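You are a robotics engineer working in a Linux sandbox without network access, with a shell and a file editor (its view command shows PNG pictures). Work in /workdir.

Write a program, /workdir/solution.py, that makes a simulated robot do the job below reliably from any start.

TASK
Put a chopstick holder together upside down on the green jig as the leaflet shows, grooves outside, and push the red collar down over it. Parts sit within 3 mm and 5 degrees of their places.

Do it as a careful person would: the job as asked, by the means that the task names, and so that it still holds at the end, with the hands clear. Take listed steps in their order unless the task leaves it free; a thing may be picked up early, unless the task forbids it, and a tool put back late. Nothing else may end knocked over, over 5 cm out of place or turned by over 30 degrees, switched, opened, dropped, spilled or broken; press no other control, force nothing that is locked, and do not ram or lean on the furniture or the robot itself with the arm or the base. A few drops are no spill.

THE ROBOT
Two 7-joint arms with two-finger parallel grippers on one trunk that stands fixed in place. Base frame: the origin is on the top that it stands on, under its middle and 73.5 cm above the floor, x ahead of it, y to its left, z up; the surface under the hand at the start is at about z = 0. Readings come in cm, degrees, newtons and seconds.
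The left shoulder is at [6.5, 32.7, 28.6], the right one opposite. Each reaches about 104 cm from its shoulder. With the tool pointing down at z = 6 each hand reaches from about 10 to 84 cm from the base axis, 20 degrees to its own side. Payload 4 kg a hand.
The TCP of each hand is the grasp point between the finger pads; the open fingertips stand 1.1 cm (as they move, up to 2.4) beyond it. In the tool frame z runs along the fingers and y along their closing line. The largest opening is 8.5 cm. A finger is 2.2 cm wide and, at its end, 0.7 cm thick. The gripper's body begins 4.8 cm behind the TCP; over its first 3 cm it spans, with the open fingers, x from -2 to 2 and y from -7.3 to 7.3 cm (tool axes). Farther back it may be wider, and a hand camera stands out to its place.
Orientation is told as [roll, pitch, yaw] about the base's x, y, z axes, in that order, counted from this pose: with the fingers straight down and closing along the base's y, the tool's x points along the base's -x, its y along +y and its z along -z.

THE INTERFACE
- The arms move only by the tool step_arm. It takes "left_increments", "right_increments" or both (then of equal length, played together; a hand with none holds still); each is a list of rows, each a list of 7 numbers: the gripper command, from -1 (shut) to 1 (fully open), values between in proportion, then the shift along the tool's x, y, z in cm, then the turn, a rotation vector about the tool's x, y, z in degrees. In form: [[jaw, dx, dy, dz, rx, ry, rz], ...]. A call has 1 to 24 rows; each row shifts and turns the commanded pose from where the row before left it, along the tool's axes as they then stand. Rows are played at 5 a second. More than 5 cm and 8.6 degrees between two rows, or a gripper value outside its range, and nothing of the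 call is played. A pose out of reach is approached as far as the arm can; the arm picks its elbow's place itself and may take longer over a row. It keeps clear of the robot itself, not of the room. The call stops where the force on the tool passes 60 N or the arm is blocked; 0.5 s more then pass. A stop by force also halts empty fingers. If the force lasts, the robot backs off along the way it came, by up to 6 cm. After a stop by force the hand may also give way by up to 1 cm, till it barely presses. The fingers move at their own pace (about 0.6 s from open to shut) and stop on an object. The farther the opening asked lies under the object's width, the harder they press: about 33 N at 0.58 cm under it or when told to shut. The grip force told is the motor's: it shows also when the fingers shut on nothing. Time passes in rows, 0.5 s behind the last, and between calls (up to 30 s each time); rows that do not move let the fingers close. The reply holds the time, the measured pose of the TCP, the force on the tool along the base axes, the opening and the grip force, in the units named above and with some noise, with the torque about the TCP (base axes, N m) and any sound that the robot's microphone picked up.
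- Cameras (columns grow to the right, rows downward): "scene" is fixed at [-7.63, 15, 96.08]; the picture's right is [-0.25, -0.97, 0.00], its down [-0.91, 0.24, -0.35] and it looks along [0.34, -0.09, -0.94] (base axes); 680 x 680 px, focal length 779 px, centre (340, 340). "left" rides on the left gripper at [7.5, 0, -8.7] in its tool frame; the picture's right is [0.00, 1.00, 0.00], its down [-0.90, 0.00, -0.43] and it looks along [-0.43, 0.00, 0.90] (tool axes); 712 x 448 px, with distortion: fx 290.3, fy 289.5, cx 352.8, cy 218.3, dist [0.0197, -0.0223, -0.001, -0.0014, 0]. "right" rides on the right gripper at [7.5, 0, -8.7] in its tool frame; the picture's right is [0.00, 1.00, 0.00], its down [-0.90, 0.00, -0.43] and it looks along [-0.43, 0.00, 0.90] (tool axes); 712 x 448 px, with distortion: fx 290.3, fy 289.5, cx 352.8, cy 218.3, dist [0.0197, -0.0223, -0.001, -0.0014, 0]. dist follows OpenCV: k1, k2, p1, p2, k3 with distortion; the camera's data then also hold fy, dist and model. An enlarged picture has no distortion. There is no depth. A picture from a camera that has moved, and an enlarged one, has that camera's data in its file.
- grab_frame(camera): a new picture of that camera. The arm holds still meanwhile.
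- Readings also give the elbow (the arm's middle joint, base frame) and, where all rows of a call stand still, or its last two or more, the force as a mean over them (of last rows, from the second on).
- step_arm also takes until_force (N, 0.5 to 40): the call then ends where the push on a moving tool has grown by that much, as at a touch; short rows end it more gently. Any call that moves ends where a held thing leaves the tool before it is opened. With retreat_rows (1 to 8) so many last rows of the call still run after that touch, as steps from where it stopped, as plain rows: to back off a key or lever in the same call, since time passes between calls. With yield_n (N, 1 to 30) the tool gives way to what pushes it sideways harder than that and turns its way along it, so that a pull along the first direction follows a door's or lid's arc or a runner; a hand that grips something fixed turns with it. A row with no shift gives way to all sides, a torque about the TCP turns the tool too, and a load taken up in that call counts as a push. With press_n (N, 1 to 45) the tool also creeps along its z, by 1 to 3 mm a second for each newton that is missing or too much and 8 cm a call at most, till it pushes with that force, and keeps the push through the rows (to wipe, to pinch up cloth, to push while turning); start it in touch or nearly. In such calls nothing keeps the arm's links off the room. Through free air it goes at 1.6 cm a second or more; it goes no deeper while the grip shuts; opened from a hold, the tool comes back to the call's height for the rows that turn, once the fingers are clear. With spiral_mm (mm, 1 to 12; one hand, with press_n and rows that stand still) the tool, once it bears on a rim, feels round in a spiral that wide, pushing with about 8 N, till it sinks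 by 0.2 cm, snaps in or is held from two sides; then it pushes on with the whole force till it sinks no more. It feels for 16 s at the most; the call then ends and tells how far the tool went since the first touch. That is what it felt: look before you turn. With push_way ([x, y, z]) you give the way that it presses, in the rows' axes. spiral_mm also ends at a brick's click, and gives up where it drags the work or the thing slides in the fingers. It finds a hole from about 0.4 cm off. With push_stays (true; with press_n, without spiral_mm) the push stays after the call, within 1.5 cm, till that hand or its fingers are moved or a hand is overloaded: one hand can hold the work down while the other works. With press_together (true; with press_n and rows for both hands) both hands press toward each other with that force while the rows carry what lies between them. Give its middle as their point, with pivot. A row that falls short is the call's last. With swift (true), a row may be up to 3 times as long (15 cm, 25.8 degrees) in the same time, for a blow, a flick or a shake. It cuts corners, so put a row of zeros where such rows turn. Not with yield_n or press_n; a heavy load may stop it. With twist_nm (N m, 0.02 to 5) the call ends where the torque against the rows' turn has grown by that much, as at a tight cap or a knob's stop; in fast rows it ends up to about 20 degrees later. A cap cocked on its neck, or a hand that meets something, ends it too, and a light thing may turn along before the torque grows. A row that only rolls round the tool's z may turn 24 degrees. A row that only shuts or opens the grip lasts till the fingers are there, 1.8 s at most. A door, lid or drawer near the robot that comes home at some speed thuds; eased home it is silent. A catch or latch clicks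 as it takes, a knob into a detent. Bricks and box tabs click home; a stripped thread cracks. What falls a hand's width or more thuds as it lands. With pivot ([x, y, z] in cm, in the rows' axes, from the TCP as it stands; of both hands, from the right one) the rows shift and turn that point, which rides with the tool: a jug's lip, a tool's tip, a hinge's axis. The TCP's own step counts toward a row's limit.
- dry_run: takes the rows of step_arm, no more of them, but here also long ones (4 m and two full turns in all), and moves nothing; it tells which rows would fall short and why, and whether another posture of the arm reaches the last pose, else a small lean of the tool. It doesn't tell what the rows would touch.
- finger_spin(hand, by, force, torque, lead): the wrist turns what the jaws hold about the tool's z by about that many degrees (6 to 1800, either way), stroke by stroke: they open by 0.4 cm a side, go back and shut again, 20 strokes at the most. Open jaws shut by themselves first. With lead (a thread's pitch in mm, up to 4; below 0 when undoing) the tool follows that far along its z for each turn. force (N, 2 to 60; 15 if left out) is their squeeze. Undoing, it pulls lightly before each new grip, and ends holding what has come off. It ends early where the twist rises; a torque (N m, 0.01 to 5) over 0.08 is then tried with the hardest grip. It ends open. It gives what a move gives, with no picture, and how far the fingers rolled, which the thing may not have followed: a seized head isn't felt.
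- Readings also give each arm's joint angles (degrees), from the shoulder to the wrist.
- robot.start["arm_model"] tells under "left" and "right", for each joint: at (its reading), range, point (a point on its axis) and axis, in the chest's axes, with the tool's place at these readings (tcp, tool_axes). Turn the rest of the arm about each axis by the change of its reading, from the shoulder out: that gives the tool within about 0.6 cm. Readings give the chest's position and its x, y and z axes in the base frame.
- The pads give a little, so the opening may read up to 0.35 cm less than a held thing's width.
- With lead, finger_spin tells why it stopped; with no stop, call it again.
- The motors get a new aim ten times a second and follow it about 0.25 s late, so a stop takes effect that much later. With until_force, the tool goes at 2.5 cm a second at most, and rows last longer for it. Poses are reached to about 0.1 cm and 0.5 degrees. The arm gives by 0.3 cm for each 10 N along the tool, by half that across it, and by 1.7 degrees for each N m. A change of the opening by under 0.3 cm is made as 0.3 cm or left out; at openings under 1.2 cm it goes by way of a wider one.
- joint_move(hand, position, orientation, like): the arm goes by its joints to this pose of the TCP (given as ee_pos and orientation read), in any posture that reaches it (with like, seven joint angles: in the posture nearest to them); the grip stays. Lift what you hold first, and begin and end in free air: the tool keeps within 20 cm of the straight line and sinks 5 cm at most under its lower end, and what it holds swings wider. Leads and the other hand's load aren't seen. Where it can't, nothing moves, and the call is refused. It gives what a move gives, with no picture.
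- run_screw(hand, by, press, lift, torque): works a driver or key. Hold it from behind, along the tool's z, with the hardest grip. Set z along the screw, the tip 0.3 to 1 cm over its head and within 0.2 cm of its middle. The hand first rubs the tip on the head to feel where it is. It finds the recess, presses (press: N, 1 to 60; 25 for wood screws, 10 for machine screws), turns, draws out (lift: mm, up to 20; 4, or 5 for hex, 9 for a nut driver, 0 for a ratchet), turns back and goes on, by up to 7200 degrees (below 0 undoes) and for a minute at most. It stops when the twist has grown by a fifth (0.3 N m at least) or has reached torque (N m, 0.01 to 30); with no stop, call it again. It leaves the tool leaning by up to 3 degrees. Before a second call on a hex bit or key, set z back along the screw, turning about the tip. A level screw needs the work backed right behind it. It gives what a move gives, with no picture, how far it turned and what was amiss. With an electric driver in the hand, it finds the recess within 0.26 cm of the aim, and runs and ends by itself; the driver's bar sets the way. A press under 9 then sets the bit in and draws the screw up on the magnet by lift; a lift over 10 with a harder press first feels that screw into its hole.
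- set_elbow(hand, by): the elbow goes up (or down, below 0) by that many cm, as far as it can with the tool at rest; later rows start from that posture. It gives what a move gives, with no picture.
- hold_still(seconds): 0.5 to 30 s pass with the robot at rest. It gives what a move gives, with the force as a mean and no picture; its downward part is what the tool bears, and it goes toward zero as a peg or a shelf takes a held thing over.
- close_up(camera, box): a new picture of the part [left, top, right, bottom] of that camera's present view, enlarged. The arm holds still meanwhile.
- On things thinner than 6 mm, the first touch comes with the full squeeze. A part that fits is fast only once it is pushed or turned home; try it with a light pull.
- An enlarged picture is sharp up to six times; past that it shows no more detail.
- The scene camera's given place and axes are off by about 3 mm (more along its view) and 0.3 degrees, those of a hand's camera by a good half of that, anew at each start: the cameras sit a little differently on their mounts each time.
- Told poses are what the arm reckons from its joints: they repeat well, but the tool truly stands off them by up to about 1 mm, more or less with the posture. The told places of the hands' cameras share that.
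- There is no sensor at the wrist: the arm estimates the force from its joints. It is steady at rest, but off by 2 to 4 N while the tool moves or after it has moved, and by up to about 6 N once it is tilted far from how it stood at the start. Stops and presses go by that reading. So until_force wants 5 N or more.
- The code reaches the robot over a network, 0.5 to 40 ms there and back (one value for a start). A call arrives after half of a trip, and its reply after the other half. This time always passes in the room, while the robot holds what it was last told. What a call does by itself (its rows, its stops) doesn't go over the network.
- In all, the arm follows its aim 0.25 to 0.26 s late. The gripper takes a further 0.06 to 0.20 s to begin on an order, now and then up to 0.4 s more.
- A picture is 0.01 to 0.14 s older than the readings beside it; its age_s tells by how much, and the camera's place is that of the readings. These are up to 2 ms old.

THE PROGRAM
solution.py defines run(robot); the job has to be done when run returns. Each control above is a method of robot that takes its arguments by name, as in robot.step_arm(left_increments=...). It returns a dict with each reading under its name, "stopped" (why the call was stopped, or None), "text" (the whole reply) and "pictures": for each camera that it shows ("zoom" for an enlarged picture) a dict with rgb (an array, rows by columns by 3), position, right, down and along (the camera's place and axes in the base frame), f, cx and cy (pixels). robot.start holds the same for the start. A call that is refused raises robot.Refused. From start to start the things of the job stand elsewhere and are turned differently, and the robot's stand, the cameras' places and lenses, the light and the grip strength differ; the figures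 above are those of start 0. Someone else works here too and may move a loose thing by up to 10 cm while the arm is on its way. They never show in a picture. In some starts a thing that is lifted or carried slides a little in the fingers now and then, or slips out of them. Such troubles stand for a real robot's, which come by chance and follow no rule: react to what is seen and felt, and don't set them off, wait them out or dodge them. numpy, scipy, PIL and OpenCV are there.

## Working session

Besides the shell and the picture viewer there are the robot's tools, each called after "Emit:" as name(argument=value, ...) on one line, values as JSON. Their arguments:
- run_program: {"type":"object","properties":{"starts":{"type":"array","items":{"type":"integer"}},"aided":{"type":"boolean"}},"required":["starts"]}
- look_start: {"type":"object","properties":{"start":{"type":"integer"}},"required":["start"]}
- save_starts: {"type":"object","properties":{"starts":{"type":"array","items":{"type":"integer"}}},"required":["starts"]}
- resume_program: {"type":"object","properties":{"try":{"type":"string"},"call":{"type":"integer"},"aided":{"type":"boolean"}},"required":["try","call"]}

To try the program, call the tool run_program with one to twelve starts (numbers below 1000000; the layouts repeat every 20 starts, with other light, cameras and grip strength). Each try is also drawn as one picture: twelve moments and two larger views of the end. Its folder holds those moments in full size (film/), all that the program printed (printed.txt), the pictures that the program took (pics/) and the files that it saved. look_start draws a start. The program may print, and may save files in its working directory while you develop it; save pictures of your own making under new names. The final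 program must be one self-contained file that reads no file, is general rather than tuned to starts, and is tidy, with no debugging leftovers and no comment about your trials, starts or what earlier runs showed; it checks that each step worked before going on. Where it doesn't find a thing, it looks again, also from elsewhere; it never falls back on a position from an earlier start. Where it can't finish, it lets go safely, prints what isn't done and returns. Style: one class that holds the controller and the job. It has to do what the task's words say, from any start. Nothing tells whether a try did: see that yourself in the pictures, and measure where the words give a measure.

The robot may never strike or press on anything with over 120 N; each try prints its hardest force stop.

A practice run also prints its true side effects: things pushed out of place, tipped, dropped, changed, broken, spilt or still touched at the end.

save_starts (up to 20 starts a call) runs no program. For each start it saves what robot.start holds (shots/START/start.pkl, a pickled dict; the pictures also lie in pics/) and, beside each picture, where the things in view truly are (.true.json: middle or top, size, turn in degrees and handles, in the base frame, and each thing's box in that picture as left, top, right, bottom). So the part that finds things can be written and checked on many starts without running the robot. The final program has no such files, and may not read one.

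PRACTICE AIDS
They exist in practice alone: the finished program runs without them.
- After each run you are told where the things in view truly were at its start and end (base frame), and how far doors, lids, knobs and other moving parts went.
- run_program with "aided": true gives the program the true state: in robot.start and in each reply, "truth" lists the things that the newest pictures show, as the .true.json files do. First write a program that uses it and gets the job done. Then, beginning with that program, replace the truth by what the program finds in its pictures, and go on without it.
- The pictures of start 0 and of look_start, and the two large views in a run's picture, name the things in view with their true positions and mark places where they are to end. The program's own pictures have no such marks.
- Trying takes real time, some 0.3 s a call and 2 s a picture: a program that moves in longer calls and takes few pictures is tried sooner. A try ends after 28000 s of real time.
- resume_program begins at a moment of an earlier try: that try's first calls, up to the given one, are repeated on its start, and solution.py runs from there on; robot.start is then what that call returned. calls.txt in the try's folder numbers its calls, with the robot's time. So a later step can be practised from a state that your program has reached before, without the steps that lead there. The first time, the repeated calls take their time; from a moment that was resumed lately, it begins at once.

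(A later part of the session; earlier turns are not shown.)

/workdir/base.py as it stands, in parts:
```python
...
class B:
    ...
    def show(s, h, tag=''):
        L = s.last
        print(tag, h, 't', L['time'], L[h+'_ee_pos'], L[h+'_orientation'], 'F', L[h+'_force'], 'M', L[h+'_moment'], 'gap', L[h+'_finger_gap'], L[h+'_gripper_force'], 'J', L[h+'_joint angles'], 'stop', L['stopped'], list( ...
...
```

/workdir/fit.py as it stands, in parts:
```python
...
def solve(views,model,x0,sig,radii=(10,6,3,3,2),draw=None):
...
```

View /workdir/v/a.png

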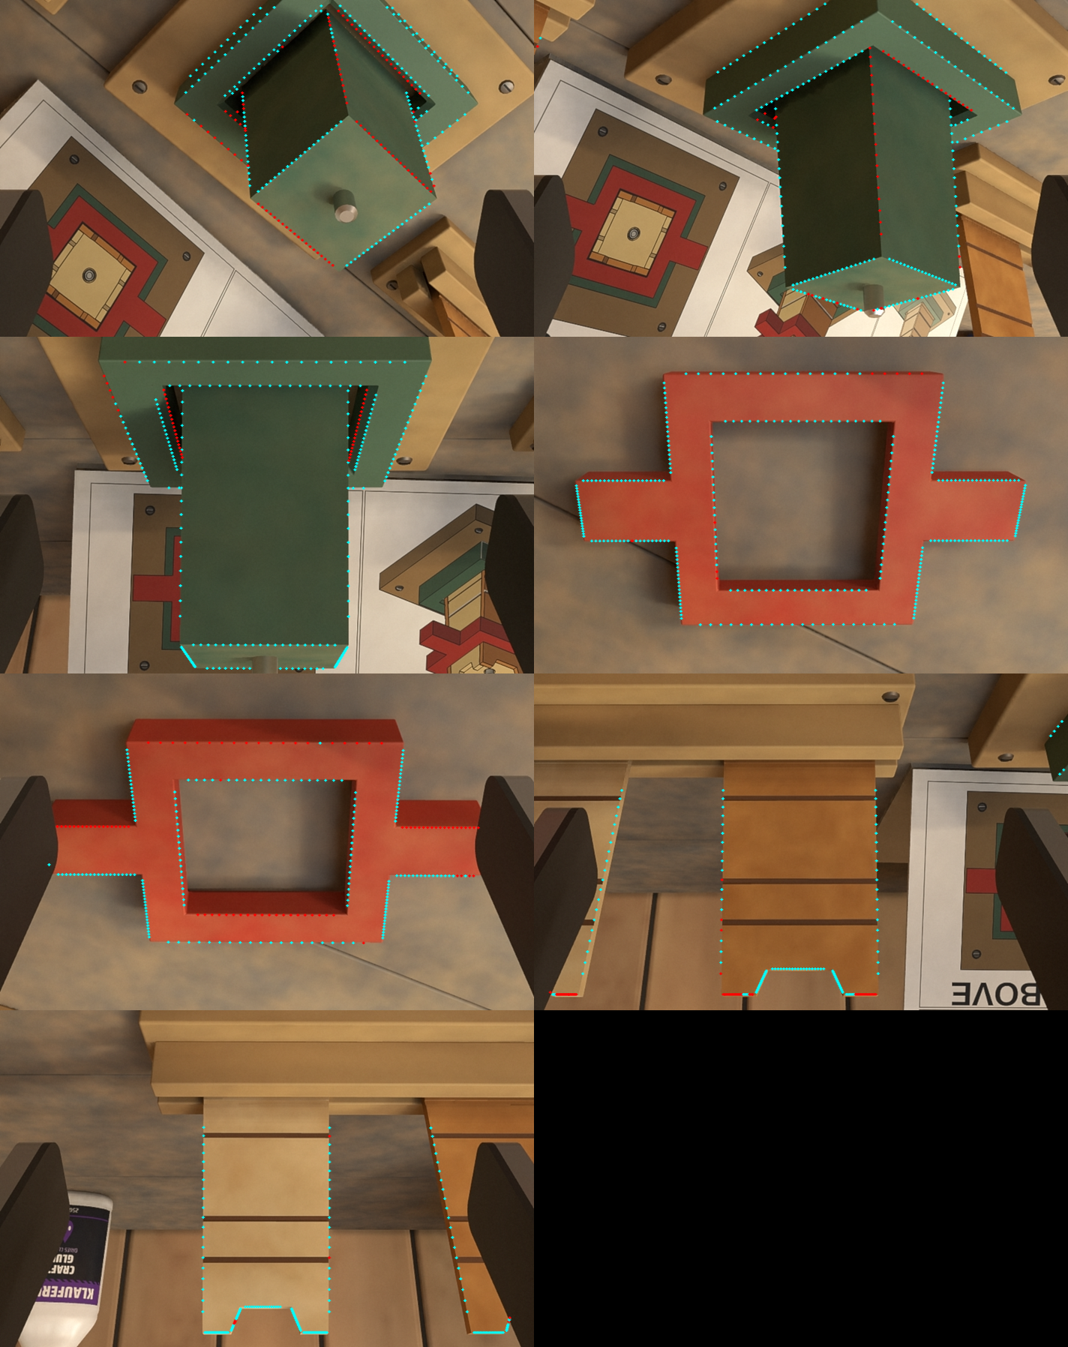

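```bash
cd /workdir
cat > kin.py <<'EOF'
import numpy as np, pickle, cv2
from scipy.spatial.transform import Rotation as Rot
np.set_printoptions(precision=1,suppress=True,linewidth=200)
s=pickle.load(open('shots/0/start.pkl','rb'))
def fk(m,q):
    R=np.eye(3);t=np.array([0,0,28.59]);P=[];A=[]
    for p,a,d in zip(np.array(m['point']),np.array(m['axis']),np.radians(np.array(q)-m['at'])):
        P.append(R@p+t);A.append(R@a);Q=cv2.Rodrigues(a*d)[0];t=t+R@(p-Q@p);R=R@Q
    return R@m['tcp']+t,R@np.array(m['tool_axes']).T,np.array(P),np.array(A)
for h in('left','right'):
    m=s['arm_model'][h]
    p,R,P,A=fk(m,[0]*7);print(h,p,R,P,A,sep='\n')
    p,R,P,A=fk(m,[0,20,0,90,0,70,0]);print(p,R)
    for i in (3,10,13):
        t=pickle.load(open(f'shots/{i}/start.pkl','rb'));print(fk(m,t[h+'_joint angles'])[0],t[h+'_ee_pos'])
EOF
python3 kin.py
cat base.py > solution.py; cat >> solution.py <<'EOF'
def run(robot):
    b = B(robot)
    def st(rows, tag, **kw):
        b.last = robot.step_arm(right_increments=rows, **kw); b.show('right', tag)
    b.last = robot.joint_move(hand='right', position=[30,-10,32], orientation=[0,0,-90], like=[40,10,0,90,0,80,45]); b.show('right','jm'); print(b.last['text'])
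    st([[1,0,0,0,0,0,0]], 'zero')
    st([[1,0,0,0,0,0,0]]*3, 'zero')
    st([[1,4,0,0,0,0,0]]*3, 'x12')
    st([[1,0,0,0,0,0,0]], 'zero')
    st([[1,0,0,0,0,0,0]]*3, 'zero')
    st([[1,-4,0,0,0,0,0]]*3, '-x12')
    st([[1,4,0,0,0,0,0]]*3, 'x12')
    st([[1,-4,0,0,0,0,0]]*3, '-x12')
    st([[1,4,0,0,0,0,0]]*3, 'x12')
    st([[1,-4,0,0,0,0,0]]*3, '-x12')
    for i in range(4): st([[1,0.03,0,0,0,0,0]], 'x.03')
    for i in range(4): st([[1,0,0,0,0.1,0,0]], 'rx.1')
    for j in (0.5, 0, -0.5, -0.6, -0.7, -0.75, -0.8, -1, -0.8, -0.7): st([[j,0,0,0,0,0,0]], 'jaw%s'%j)
    r = robot.dry_run(right_increments=[[1,0,0,0,0,0,-170],[1,0,0,0,0,0,-100]]); print(r)
    r = robot.dry_run(right_increments=[[1,0,0,10,0,0,0],[1,0,-15,15,0,0,0]]); print(r)
    r = robot.dry_run(right_increments=[[1,0,0,5,0,0,0]]); print(r)
EOF
```

```text
left
[  6.   32.9 133.1]
[[-1. -0. -0.]
 [ 0. -1.  0.]
 [-0.  0.  1.]]
[[  6.   33.   15.8]
 [  6.   33.5  28.6]
 [  6.   34.2  49.6]
 [  6.   33.5  70.7]
 [  6.   32.9  91.5]
 [  6.   32.9 102.1]
 [  6.   32.9 118.8]]
[[ 0.  0. -1.]
 [ 0.  1.  0.]
 [-0. -0.  1.]
 [ 0.  1. -0.]
 [-0. -0.  1.]
 [ 0.  1. -0.]
 [-0.  0.  1.]]
[49.9 32.9 26.4] [[ 1.  0.  0.]
 [ 0. -1. -0.]
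 [ 0.  0. -1.]]
[31.1 21.2 39.8] [31.14, 21.17, 39.78]
[32.  48.3 38.3] [32.09, 48.3, 38.3]
[21.2 63.5 35.3] [21.25, 63.5, 35.25]
right
[  6.  -32.9 133.1]
[[-1.  0. -0.]
 [-0. -1.  0.]
 [-0.  0.  1.]]
[[  6.  -33.   15.8]
 [  6.  -33.5  28.6]
 [  6.  -34.2  49.6]
 [  6.  -33.5  70.7]
 [  6.  -32.9  91.5]
 [  6.  -32.9 102.1]
 [  6.  -32.9 118.8]]
[[ 0.  0.  1.]
 [-0.  1.  0.]
 [ 0. -0. -1.]
 [-0.  1. -0.]
 [ 0. -0. -1.]
 [-0.  1. -0.]
 [ 0. -0. -1.]]
[ 49.9 -32.9  26.4] [[ 1. -0. -0.]
 [-0. -1.  0.]
 [-0. -0. -1.]]
[37.  -6.6 41.3] [37.05, -6.62, 41.33]
[37.6  1.3 28.8] [37.59, 1.31, 28.79]
[37.6 -0.3 31.9] [37.61, -0.26, 31.97]
```

Emit:
run_program(starts=[10], aided=true)

```text
start 10: the program ran to its end; ended at 36 s after 32 calls; force stops 0; side effects: none; picture: runs/005_start10/film.png
truly, at the start (base frame, cm): wide side middle [39.0, 33.0, 7.1], turned -90.0 degrees; narrow side middle [39.0, 43.5, 7.1], turned -90.0 degrees; wide side middle [39.0, -1.0, 7.1], turned -90.0 degrees; narrow side middle [39.0, -11.5, 7.1], turned -90.0 degrees; square floor middle [27.0, 35.0, 1.9], turned -70.0 degrees; red collar middle [21.4, -7.8, 0.8], turned 118.0 degrees; leaflet middle [56.8, 25.8, 13.3], turned -94.0 degrees
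truly, at the end (base frame, cm): wide side middle [39.0, 33.0, 7.1], turned -90.0 degrees; narrow side middle [39.0, 43.5, 7.1], turned -90.0 degrees; wide side middle [39.0, -1.0, 7.1], turned -90.0 degrees; narrow side middle [39.0, -11.5, 7.1], turned -90.0 degrees; square floor middle [27.0, 35.0, 1.9], turned -70.0 degrees; red collar middle [21.4, -7.8, 0.8], turned 118.0 degrees; leaflet middle [56.8, 25.8, 13.3], turned -94.0 degrees
.0, 'tilt': 0, 'foot_top_z': [1.2, 13.0]}, {'name': 'square floor', 'centre': [27.0, 35.0, 1.9], 'size': [4.8, 4.8, 0.5], 'yaw': -70.0, 'tilt': 0, 'foot_top_z': [1.6, 2.1]}, {'name': 'red collar', 'centre': [21.4, -7.8, 0.8], 'size': [15.6, 9.0, 1.6], 'yaw': 118.0, 'tilt': 0, 'foot_top_z': [0.0, 1.6]}, {'name': 'leaflet', 'centre': [56.8, 25.8, 13.3], 'size': [42.0, 19.3, 26.5], 'yaw': -94.0, 'tilt': 0, 'foot_top_z': [0.0, 26.5]}], 'pictures': {}}
{'stopped': None, 'text': 'every row is in reach', 'every row is in reach': '', 'truth': [{'name': 'wide side', 'centre': [39.0, 33.0, 7.1], 'size': [7.0, 0.6, 11.8], 'yaw': -90.0, 'tilt': 0, 'foot_top_z': [1.2, 13.0]}, {'name': 'narrow side', 'centre': [39.0, 43.5, 7.1], 'size': [5.8, 0.6, 11.8], 'yaw': -90.0, 'tilt': 0, 'foot_top_z': [1.2, 13.0]}, {'name': 'wide side', 'centre': [39.0, -1.0, 7.1], 'size': [7.0, 0.6, 11.8], 'yaw': -90.0, 'tilt': 0, 'foot_top_z': [1.2, 13.0]}, {'name': 'narrow side', 'centre': [39.0, -11.5, 7.1], 'size': [5.8, 0.6, 11.8], 'yaw': -90.0, 'tilt': 0, 'foot_top_z': [1.2, 13.0]}, {'name': 'square floor', 'centre': [27.0, 35.0, 1.9], 'size': [4.8, 4.8, 0.5], 'yaw': -70.0, 'tilt': 0, 'foot_top_z': [1.6, 2.1]}, {'name': 'red collar', 'centre': [21.4, -7.8, 0.8], 'size': [15.6, 9.0, 1.6], 'yaw': 118.0, 'tilt': 0, 'foot_top_z': [0.0, 1.6]}, {'name': 'leaflet', 'centre':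 [56.8, 25.8, 13.3], 'size': [42.0, 19.3, 26.5], 'yaw': -94.0, 'tilt': 0, 'foot_top_z': [0.0, 26.5]}], 'pictures': {}}
{'stopped': None, 'text': 'every row is in reach', 'every row is in reach': '', 'truth': [{'name': 'wide side', 'centre': [39.0, 33.0, 7.1], 'size': [7.0, 0.6, 11.8], 'yaw': -90.0, 'tilt': 0, 'foot_top_z': [1.2, 13.0]}, {'name': 'narrow side', 'centre': [39.0, 43.5, 7.1], 'size': [5.8, 0.6, 11.8], 'yaw': -90.0, 'tilt': 0, 'foot_top_z': [1.2, 13.0]}, {'name': 'wide side', 'centre': [39.0, -1.0, 7.1], 'size': [7.0, 0.6, 11.8], 'yaw': -90.0, 'tilt': 0, 'foot_top_z': [1.2, 13.0]}, {'name': 'narrow side', 'centre': [39.0, -11.5, 7.1], 'size': [5.8, 0.6, 11.8], 'yaw': -90.0, 'tilt': 0, 'foot_top_z': [1.2, 13.0]}, {'name': 'square floor', 'centre': [27.0, 35.0, 1.9], 'size': [4.8, 4.8, 0.5], 'yaw': -70.0, 'tilt': 0, 'foot_top_z': [1.6, 2.1]}, {'name': 'red collar', 'centre': [21.4, -7.8, 0.8], 'size': [15.6, 9.0, 1.6], 'yaw': 118.0, 'tilt': 0, 'foot_top_z': [0.0, 1.6]}, {'name': 'leaflet', 'centre': [56.8, 25.8, 13.3], 'size': [42.0, 19.3, 26.5], 'yaw': -94.0, 'tilt': 0, 'foot_top_z': [0.0, 26.5]}], 'pictures': {}}
```

```bash
cd /workdir; cat $(ls -d runs/* | tail -1)/printed.txt | cut -c1-900 | sed 's/ M \[[^]]*\]//; s/ stop None \[\]//'
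```

```text
jm right t 5.1 [29.99, -10.03, 31.99] [0.1, 0.1, -89.9] F [-1.3, 0.1, 1.2] gap 8.53 0.1 J [42.8, 3.6, -0.7, 100.4, 0.0, 75.8, 46.5]
time: 5.1
left_ee_pos: [32.09, 48.3, 38.3]
left_orientation: [0.1, 0.0, -0.1]
left_force: [0.0, 0.0, 0.1]
left_moment: [-0.01, -0.01, -0.01]
left_finger_gap: 8.53
left_gripper_force: 0.1
left_joint angles: [-34.4, -1.5, -3.7, 94.1, 0.0, 87.4, -149.2]
left_elbow: [4.7, 32.79, 70.6]
right_ee_pos: [29.99, -10.03, 31.99]
right_orientation: [0.1, 0.1, -89.9]
right_force: [-1.3, 0.1, 1.2]
right_moment: [-0.09, -0.05, 0.04]
right_finger_gap: 8.53
right_gripper_force: 0.1
right_joint angles: [42.8, 3.6, -0.7, 100.4, 0.0, 75.8, 46.5]
right_elbow: [8.28, -31.6, 70.6]
chest position: [0.0, -0.01, 28.59]
chest axes: [[1.0, 0.0, 0.0], [0.0, 1.0, 0.0], [0.0, 0.0, 1.0]]
zero right t 5.8 [30.0, -10.01, 32.0] [0.1, 0.1, -89.9] F [-1.3, 0.1, 1.3] gap 8.53 0.1 J [42.8, 3.6, -0.7, 100.4, 0.0, 75.8, 46.6]
zero right t 6.9 [30.0, -10.01, 32.0] [0.1, 0.1, -89.9] F [-1.3, 0.2, 1.3] gap 8.53 0.0 J [42.8, 3.6, -0.7, 100.4, 0.0, 75.8, 46.6]
x12 right t 8.1 [29.98, 2.02, 31.96] [0.0, -0.1, -89.9] F [-0.4, -0.1, 0.1] gap 8.53 0.2 J [51.2, 16.3, -5.8, 85.0, 1.7, 78.9, 33.0]
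zero right t 8.8 [30.0, 2.04, 31.97] [0.0, 0.1, -89.9] F [-0.2, -0.3, 0.2] gap 8.53 0.1 J [51.1, 16.2, -5.8, 85.1, 1.6, 78.7, 33.1]
zero right t 9.9 [30.0, 2.04, 31.98] [0.1, 0.1, -89.9] F [-0.2, -0.3, 0.0] gap 8.53 0.0 J [51.1, 16.2, -5.8, 85.1, 1.6, 78.7, 33.1]
-x12 right t 11.8 [30.07, -9.95, 32.01] [0.1, 0.1, -89.9] F [-0.2, -0.3, 0.1] gap 8.53 0.1 J [40.9, 3.8, -2.8, 100.2, 0.1, 75.9, 46.4]
x12 right t 13.6 [30.04, 1.93, 32.06] [0.1, 0.2, -89.9] F [0.6, 0.0, 0.5] gap 8.53 0.1 J [49.5, 16.2, -7.9, 85.1, 2.2, 78.7, 32.7]
-x12 right t 15.5 [30.0, -9.92, 32.01] [0.1, 0.1, -89.9] F [-1.4, 0.6, 1.2] gap 8.53 0.0 J [39.1, 3.9, -4.9, 100.1, 0.3, 75.9, 46.1]
x12 right t 17.4 [30.06, 1.97, 32.02] [0.1, 0.2, -89.9] F [0.4, -1.1, 0.9] gap 8.53 0.1 J [48.0, 16.3, -9.9, 85.0, 2.8, 78.7, 32.1]
-x12 right t 19.2 [29.98, -9.92, 31.97] [0.1, 0.1, -89.9] F [-1.0, -1.5, 0.1] gap 8.53 0.1 J [37.3, 3.9, -6.8, 100.2, 0.4, 75.8, 45.9]
x.03 right t 19.9 [29.99, -9.92, 31.97] [0.1, 0.1, -89.9] F [-0.9, -1.3, 0.2] gap 8.53 0.0 J [37.3, 3.9, -6.8, 100.2, 0.4, 75.8, 45.9]
x.03 right t 20.8 [30.03, -9.89, 31.97] [0.0, 0.1, -89.9] F [-0.2, -1.5, 0.2] gap 8.53 0.1 J [37.3, 4.0, -6.8, 100.1, 0.4, 75.8, 45.9]
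x.03 right t 21.5 [30.03, -9.89, 31.98] [0.1, 0.1, -89.9] F [-0.2, -1.5, 0.1] gap 8.53 0.1 J [37.3, 4.0, -6.8, 100.1, 0.4, 75.8, 45.9]
x.03 right t 22.3 [30.03, -9.89, 31.98] [0.1, 0.1, -89.9] F [-0.3, -1.5, 0.2] gap 8.53 0.1 J [37.3, 4.0, -6.8, 100.1, 0.4, 75.8, 45.9]
rx.1 right t 23.0 [30.03, -9.89, 31.98] [0.1, 0.1, -89.9] F [-0.3, -1.4, 0.2] gap 8.53 0.0 J [37.3, 4.0, -6.8, 100.1, 0.4, 75.8, 45.9]
rx.1 right t 23.7 [30.03, -9.89, 31.98] [0.1, 0.1, -89.9] F [-0.3, -1.4, 0.2] gap 8.53 0.1 J [37.3, 4.0, -6.8, 100.1, 0.4, 75.8, 45.9]
rx.1 right t 25.2 [30.01, -9.87, 32.0] [-0.3, -0.2, -89.9] F [-0.6, 0.8, 0.0] gap 8.53 0.0 J [37.3, 4.3, -6.8, 99.7, 0.4, 76.4, 45.9]
rx.1 right t 25.9 [30.0, -9.86, 32.02] [-0.3, -0.2, -89.9] F [-0.5, 0.8, 0.0] gap 8.53 0.1 J [37.3, 4.3, -6.8, 99.6, 0.4, 76.4, 45.9]
jaw0.5 right t 27.0 [30.0, -9.86, 32.02] [-0.3, -0.2, -89.9] F [-0.6, 0.7, -0.1] gap 6.4 0.1 J [37.3, 4.3, -6.8, 99.6, 0.4, 76.4, 45.9]
jaw0 right t 28.1 [30.0, -9.86, 32.02] [-0.3, -0.2, -89.9] F [-0.7, 0.9, -0.1] gap 4.21 0.0 J [37.3, 4.3, -6.8, 99.6, 0.4, 76.4, 45.9]
jaw-0.5 right t 29.2 [30.0, -9.86, 32.02] [-0.3, -0.2, -89.9] F [-0.6, 0.9, -0.1] gap 2.13 0.0 J [37.3, 4.3, -6.8, 99.6, 0.4, 76.4, 45.9]
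jaw-0.6 right t 30.2 [30.0, -9.86, 32.02] [-0.3, -0.2, -89.9] F [-0.6, 0.9, -0.1] gap 1.72 0.1 J [37.3, 4.3, -6.8, 99.6, 0.4, 76.4, 45.9]
jaw-0.7 right t 31.1 [30.0, -9.86, 32.02] [-0.3, -0.2, -89.9] F [-0.6, 0.9, 0.0] gap 1.33 0.2 J [37.3, 4.3, -6.8, 99.6, 0.4, 76.4, 45.9]
jaw-0.75 right t 32.3 [30.0, -9.86, 32.02] [-0.3, -0.2, -89.9] F [-0.8, 0.9, -0.1] gap 1.04 0.0 J [37.3, 4.3, -6.8, 99.6, 0.4, 76.4, 45.9]
jaw-0.8 right t 33.5 [30.0, -9.86, 32.02] [-0.3, -0.2, -89.9] F [-0.8, 0.8, -0.1] gap 0.88 0.0 J [37.3, 4.3, -6.8, 99.6, 0.4, 76.4, 45.9]
jaw-1 right t 34.4 [30.0, -9.86, 32.02] [-0.3, -0.2, -89.9] F [-0.7, 0.8, -0.1] gap 0.0 21.4 J [37.3, 4.3, -6.8, 99.6, 0.4, 76.4, 45.9]
jaw-0.8 right t 35.4 [30.0, -9.86, 32.02] [-0.3, -0.2, -89.9] F [-0.8, 0.7, -0.2] gap 0.81 0.1 J [37.3, 4.3, -6.8, 99.6, 0.4, 76.4, 45.9]
jaw-0.7 right t 36.3 [30.0, -9.86, 32.02] [-0.3, -0.2, -89.9] F [-0.7, 0.8, -0.1] gap 1.27 0.1 J [37.3, 4.3, -6.8, 99.6, 0.4, 76.4, 45.9]
{'stopped': None, 'text': 'right hand would fall short: row 2 (row 2: joint 6, 7 at its end (1 is at the shoulder); short by 0.1 cm and 66.0 degrees; another posture of the arm reaches the last pose)', 'right hand would fall short': 'row 2 (row 2: joint 6, 7 at its end (1 is at the shoulder); short by 0.1 cm and 66.0 degrees; another posture of the arm reaches the last pose)', 'truth': [{'name': 'wide side', 'centre': [39.0, 33.0, 7.1], 'size': [7.0, 0.6, 11.8], 'yaw': -90.0, 'tilt': 0, 'foot_top_z': [1.2, 13.0]}, {'name': 'narrow side', 'centre': [39.0, 43.5, 7.1], 'size': [5.8, 0.6, 11.8], 'yaw': -90.0, 'tilt': 0, 'foot_top_z': [1.2, 13.0]}, {'name': 'wide side', 'centre': [39.0, -1.0, 7.1], 'size': [7.0, 0.6, 11.8], 'yaw': -90.0, 'tilt': 0, 'foot_top_z': [1.2, 13.0]}, {'name': 'narrow side', 'centre': [39.0, -11.5, 7.1], 'size':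 [5.8, 0.6, 11.8], 'yaw': -90.0, 'tilt': 0, 'foot_top_z':
{'stopped': None, 'text': 'every row is in reach', 'every row is in reach': '', 'truth': [{'name': 'wide side', 'centre': [39.0, 33.0, 7.1], 'size': [7.0, 0.6, 11.8], 'yaw': -90.0, 'tilt': 0, 'foot_top_z': [1.2, 13.0]}, {'name': 'narrow side', 'centre': [39.0, 43.5, 7.1], 'size': [5.8, 0.6, 11.8], 'yaw': -90.0, 'tilt': 0, 'foot_top_z': [1.2, 13.0]}, {'name': 'wide side', 'centre': [39.0, -1.0, 7.1], 'size': [7.0, 0.6, 11.8], 'yaw': -90.0, 'tilt': 0, 'foot_top_z': [1.2, 13.0]}, {'name': 'narrow side', 'centre': [39.0, -11.5, 7.1], 'size': [5.8, 0.6, 11.8], 'yaw': -90.0, 'tilt': 0, 'foot_top_z': [1.2, 13.0]}, {'name': 'square floor', 'centre': [27.0, 35.0, 1.9], 'size': [4.8, 4.8, 0.5], 'yaw': -70.0, 'tilt': 0, 'foot_top_z': [1.6, 2.1]}, {'name': 'red collar', 'centre': [21.4, -7.8, 0.8], 'size': [15.6, 9.0, 1.6], 'yaw': 118.0, 'tilt': 0, 'foot_top_z': [0.0, 1.6]}, {'name': 'leaflet', 'cen
{'stopped': None, 'text': 'every row is in reach', 'every row is in reach': '', 'truth': [{'name': 'wide side', 'centre': [39.0, 33.0, 7.1], 'size': [7.0, 0.6, 11.8], 'yaw': -90.0, 'tilt': 0, 'foot_top_z': [1.2, 13.0]}, {'name': 'narrow side', 'centre': [39.0, 43.5, 7.1], 'size': [5.8, 0.6, 11.8], 'yaw': -90.0, 'tilt': 0, 'foot_top_z': [1.2, 13.0]}, {'name': 'wide side', 'centre': [39.0, -1.0, 7.1], 'size': [7.0, 0.6, 11.8], 'yaw': -90.0, 'tilt': 0, 'foot_top_z': [1.2, 13.0]}, {'name': 'narrow side', 'centre': [39.0, -11.5, 7.1], 'size': [5.8, 0.6, 11.8], 'yaw': -90.0, 'tilt': 0, 'foot_top_z': [1.2, 13.0]}, {'name': 'square floor', 'centre': [27.0, 35.0, 1.9], 'size': [4.8, 4.8, 0.5], 'yaw': -70.0, 'tilt': 0, 'foot_top_z': [1.6, 2.1]}, {'name': 'red collar', 'centre': [21.4, -7.8, 0.8], 'size': [15.6, 9.0, 1.6], 'yaw': 118.0, 'tilt':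 0, 'foot_top_z': [0.0, 1.6]}, {'name': 'leaflet', 'cen
```

```bash
cd /workdir; cat > proto.py <<'EOF'
import numpy as np, cv2, pickle
from scipy.spatial.transform import Rotation as Rot
from PIL import Image
np.set_printoptions(precision=2, suppress=True, linewidth=200)
DOWN = np.diag([-1., 1., -1., 1.])
def shift(x=0., y=0., z=0.):
    T = np.eye(4); T[:3, 3] = x, y, z; return T
def turn(axis, deg):
    T = np.eye(4); T[:3, :3] = Rot.from_euler(axis, deg, degrees=True).as_matrix(); return T
inv = np.linalg.inv
def tip(gap):
    return 1.1 + 5.715 * (np.sqrt(1 - ((gap / 2 - .5) / 5.715) ** 2) - .7546) * 1.3 / 1.38
LEAN = 2.87
LOG = open('log.txt', 'w')
def log(*a): print(*a, file=LOG, flush=True)
class Job:
    def __init__(s, robot):
        s.robot = robot; s.now = robot.start; s.gap = {'left': 8.5, 'right': 8.5}
        s.model = robot.start['arm_model']; s.n = 0
        s.aim = {h: s.pose(h) for h in s.gap}
    def pose(s, h):
        return shift(*s.now[h + '_ee_pos']) @ turn('xyz', s.now[h + '_orientation']) @ DOWN
    def show(s, h, tag=''):
        L = s.now
        log(tag, h, L['time'], L[h+'_ee_pos'], L[h+'_orientation'], 'F', L[h+'_force'], 'gap', L[h+'_finger_gap'], L[h+'_gripper_force'], 'J', np.round(L[h+'_joint angles']).astype(int), L['stopped'] or '', *[l for l in L['text'].split('\n') if 'sound' in l or 'heard' in l])
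    def fk(s, h, q):
        m = s.model[h]; R = np.eye(3); t = np.array(s.robot.start['chest position']); P = []; A = []
        for p, a, d in zip(np.array(m['point']), np.array(m['axis']), np.radians(np.array(q) - m['at'])):
            P.append(R @ p + t); A.append(R @ a); Q = cv2.Rodrigues(a * d)[0]; t = t + R @ (p - Q @ p); R = R @ Q
        T = np.eye(4); T[:3, :3] = R @ np.array(m['tool_axes']).T; T[:3, 3] = R @ m['tcp'] + t
        return T, np.array(P), np.array(A)
    def ik(s, h, T):
        sg = 1 if h == 'right' else -1
        d = (T @ [0, 0, -31, 1])[:3] - [6, -33 * sg, 28.6]
        az = np.degrees(np.arctan2(d[1], d[0])); yaw = np.degrees(np.arctan2(T[1, 0], T[0, 0]))
        q = np.array([sg * az, 20, 0, 90, 0, 70, sg * (yaw - az)], float); free = [0, 1, 3, 4, 5, 6]
        for _ in range(40):
            F, P, A = s.fk(h, q)
            e = np.r_[T[:3, 3] - F[:3, 3], 30 * Rot.from_matrix(T[:3, :3] @ F[:3, :3].T).as_rotvec()]
            if np.linalg.norm(e) < .02: break
            J = np.c_[np.cross(A, F[:3, 3] - P), 30 * A][free].T
            dq = np.degrees(np.linalg.solve(J.T @ J + 4 * np.eye(6), J.T @ e))
            q[free] += dq * min(1, 20 / abs(dq).max())
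        else: return None, -99
        q = (q + 180) % 360 - 180; r = np.array(s.model[h]['range']); r[3, 0] = 22
        return q, min((q - r[:, 0]).min(), (r[:, 1] - q).min())
    def play(s, h, poses, tag='', **kw):
        rows = []; cur = s.aim[h]
        for T in poses:
            D = inv(cur) @ T; cur = T
            rows.append([s.gap[h] / 4.25 - 1, *D[:3, 3].tolist(), *Rot.from_matrix(D[:3, :3]).as_rotvec(degrees=True).tolist()])
        for i in range(0, len(rows), 24):
            s.now = s.robot.step_arm(**{h + '_increments': rows[i:i + 24]}, **kw)
            if s.now['stopped']: break
        s.aim[h] = s.pose(h) if s.now['stopped'] or kw else cur
        s.show(h, tag)
    def line(s, h, T, step=3., tag='', **kw):
        A = s.aim[h]; rv = Rot.from_matrix(A[:3, :3].T @ T[:3, :3]).as_rotvec(); d = T[:3, 3] - A[:3, 3]
        n = int(max(1, np.ceil(np.linalg.norm(d) / step), np.ceil(np.degrees(np.linalg.norm(rv)) / 8))); out = []
        for k in np.arange(1, n + 1) / n:
            P = shift(*(A[:3, 3] + k * d)); P[:3, :3] = A[:3, :3] @ Rot.from_rotvec(rv * k).as_matrix(); out.append(P)
        s.play(h, out, tag, **kw)
    def jump(s, h, T, tag='jump'):
        q, m = s.ik(h, T)
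        s.now = s.robot.joint_move(hand=h, position=T[:3, 3].tolist(), orientation=Rot.from_matrix((T @ DOWN)[:3, :3]).as_euler('xyz', degrees=True).tolist(), like=q.tolist())
        s.aim[h] = T; s.show(h, tag)
    def jaws(s, h, gap):
        s.gap[h] = gap; s.play(h, [s.aim[h]], 'jaws')
    def truth(s, tag, name=None, near=None):
        r = s.robot.grab_frame(camera='scene')
        T = [t for t in r['truth'] if name is None or t['name'] == name]
        if near is not None: T = sorted(T, key=lambda t: np.linalg.norm(np.array(t['centre'][:2]) - near[:2]))[:1]
        for t in T: log('   TRUE', tag, t['name'], t['centre'], t['yaw'], t['tilt'], t['foot_top_z'])
        return T
    def snap(s, h, name, box=(156, 100, 556, 352)):
        r = s.robot.close_up(camera=h, box=list(box)); p = r['pictures']['zoom']; p['tool'] = s.pose(h); p['gap'] = s.now[h + '_finger_gap']; p['truth'] = r['truth']
        pickle.dump(p, open(name + '.pkl', 'wb')); Image.fromarray(p['rgb']).save(name + '.png')
    def high(s, T, z=30):
        T = T.copy(); T[2, 3] = max(z, T[2, 3]); return T
    def park(s, h):
        s.line(h, s.high(s.aim[h], 32), 4.5)
        s.jump(h, shift(28, 48 if h == 'left' else -35, 34) @ turn('z', 90 if h == 'left' else -90) @ DOWN)
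    def best(s, options):
        sc = [(min(min(s.ik(o[1], T)[1], 12) for T in o[2:]) - o[0], i) for i, o in enumerate(options)]
        log('best', max(sc)); return options[max(sc)[1]][1:]
    def work(s):
        things = s.robot.start['truth']
        get = lambda n: [t for t in things if t['name'] == n]
        W = lambda t: shift(*t['centre']) @ turn('z', t['yaw'])
        wide = sorted(get('wide side'), key=lambda t: -t['centre'][1])
        jig = shift(wide[0]['centre'][0] - 4, wide[0]['centre'][1] - 17, 0)
        for h in s.gap: s.park(h)
        F = W(get('square floor')[0]); F[2, 3] = 1.6; opts = []
        for h in s.gap:
            for k in range(4):
                for lean in (0, -8, 8, -16, 16):
                    G = turn('y', lean) @ shift(z=tip(4.8)) @ DOWN
                    for j in range(4):
                        opts.append((abs(lean), h, F @ turn('z', 90 * k) @ G, jig @ shift(z=11.7) @ turn('z', 90 * j) @ G))
        h, A, B = s.best(opts)
        s.jump(h, s.high(A, 24)); s.jaws(h, 6.2); s.line(h, shift(z=3) @ A); s.line(h, A, 1); s.jaws(h, 4.0); s.snap(h, 'floor0'); s.truth('gripped', 'square floor')
        s.line(h, shift(z=2) @ A, 1); s.line(h, s.high(A, 22)); s.jump(h, s.high(B, 22)); s.line(h, shift(z=1.6) @ B, 2); s.truth('hover', 'square floor'); s.snap(h, 'floor1')
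        s.line(h, shift(z=.05) @ B, .3, until_force=6); s.jaws(h, 6); s.line(h, shift(z=6) @ B); s.truth('placed', 'square floor'); s.snap(h, 'floor2', (156, 0, 556, 252))
        s.park(h); cur = None
        for n, (name, h, dy, phi) in enumerate([('narrow side', 'left', 27.5, 90), ('narrow side', 'right', -27.5, -90), ('wide side', 'right', -17, 180), ('wide side', 'left', 17, 0)]):
            if cur and cur != h: s.park(cur)
            cur = h
            S = jig @ shift(4, dy, 1.2) @ turn('z', 180); seat = jig @ turn('z', phi) @ shift(3.22, 0, 1.8) @ turn('y', -LEAN)
            depth = (1.3, 2.2, 1.3, 2.2)[n]; drop = depth - 1.3
            Gs = [shift(z=11.8 - depth + 2.4) @ turn('z', a) @ DOWN for a in (90, -90)]
            h, A, B = s.best([(0, h, S @ G, seat @ G) for G in Gs]); G = inv(S) @ A
            s.jump(h, s.high(A, 24)); s.jaws(h, 2.5); s.line(h, A, 2); s.jaws(h, 0); s.snap(h, f's{n}a'); s.truth('gripped', name, S[:3, 3])
            s.line(h, shift(z=3) @ A, 1); s.line(h, shift(z=14) @ A)
            s.jump(h, s.high(seat @ shift(2, 0, 0) @ G, A[2, 3] + 14)); s.line(h, seat @ shift(2, 0, 3) @ G)
            s.truth('hover', name, (seat @ [2, 0, 0, 1]))
            s.line(h, seat @ shift(0, 0, 3) @ turn('y', 1.5) @ G, .7); s.snap(h, f's{n}b')
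            s.line(h, seat @ shift(0, 0, 1.3) @ turn('y', 1.5) @ G, .4, until_force=6)
            s.line(h, seat @ shift(0, 0, drop) @ G, .3, until_force=6); s.truth('seated', name, seat[:3, 3])
            s.jaws(h, 1.4); s.truth('released', name, seat[:3, 3]); s.line(h, shift(z=6) @ s.aim[h], 2); s.jaws(h, 8.5); s.truth('left', name, seat[:3, 3]); s.snap(h, f's{n}c', (156, 0, 556, 252))
            s.line(h, s.high(s.aim[h], 24))
        s.park(cur); s.truth('all')
        C = W(s.truth('c', 'red collar')[0]); C[2, 3] = 0; opts = []
        for h in s.gap:
            for k in range(2):
                for j in range(2):
                    G = shift(6.4, 0, 2.55) @ DOWN
                    opts.append((0, h, C @ turn('z', 180 * k) @ G, jig @ shift(z=10) @ turn('z', 90 + 180 * j) @ G))
        h, A, B = s.best(opts)
        s.jump(h, s.high(A, 24)); s.jaws(h, 4.5); s.line(h, shift(z=3) @ A); s.line(h, A, 1); s.jaws(h, 0); s.snap(h, 'c0', (106, 0, 606, 315)); s.truth('gripped', 'red collar')
        s.line(h, shift(z=2) @ A, 1); s.line(h, s.high(A, 24)); s.jump(h, s.high(B, 24)); s.line(h, shift(z=4.3) @ B, 2); s.truth('hover', 'red collar'); s.snap(h, 'c1', (106, 0, 606, 315))
        s.line(h, shift(z=-1) @ B, .3, until_force=6); s.truth('down', 'red collar'); s.jaws(h, 4); s.line(h, s.high(s.aim[h], 22)); s.truth('rel')
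        P = jig @ shift(z=11.6 + tip(6.9)) @ turn('z', 0) @ DOWN
        h, P = s.best([(0, h, jig @ shift(z=11.6 + tip(6.9)) @ turn('z', a) @ DOWN) for a in (0, 180)])
        s.jump(h, s.high(P, 22)); s.jaws(h, 7.0); s.line(h, shift(z=1.5) @ P)
        for f in (6, 8, 8, 8):
            s.line(h, shift(z=-1.5) @ P, .2, until_force=f); s.truth('push', 'red collar')
        s.line(h, s.high(s.aim[h], 22)); s.jaws(h, 8.5); s.snap(h, 'c2', (156, 0, 556, 252)); s.truth('end')
def run(robot):
    Job(robot).work()
EOF
cp proto.py solution.py
```

```text
(no output)
```

Emit:
run_program(starts=[7], aided=true)

```text
start 7: the program ran to its end; ended at 230 s after 157 calls; force stops 0; side effects: none; picture: runs/006_start7/film.png
truly, at the start (base frame, cm): wide side middle [39.0, 18.0, 7.1], turned -90.0 degrees; narrow side middle [39.0, 28.5, 7.1], turned -90.0 degrees; wide side middle [39.0, -16.0, 7.1], turned -90.0 degrees; narrow side middle [39.0, -26.5, 7.1], turned -90.0 degrees; square floor middle [27.0, 20.0, 1.9], turned -70.0 degrees; red collar middle [19.2, -16.7, 0.8], turned 73.0 degrees; leaflet middle [60.5, 3.7, 13.3], turned -79.0 degrees
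truly, at the end (base frame, cm): wide side middle [38.2, 0.9, 7.7], turned 90.0 degrees; narrow side middle [35.0, 4.0, 7.7], turned -180.0 degrees; wide side middle [31.8, 0.9, 7.7], turned -90.0 degrees; narrow side middle [35.0, -2.2, 7.7], turned 0.0 degrees; square floor middle [35.0, 1.0, 12.0], turned 0.0 degrees; red collar middle [35.0, 0.5, 14.4], turned 90.0 degrees; leaflet middle [60.5, 3.7, 13.3], turned -79.0 degrees
```

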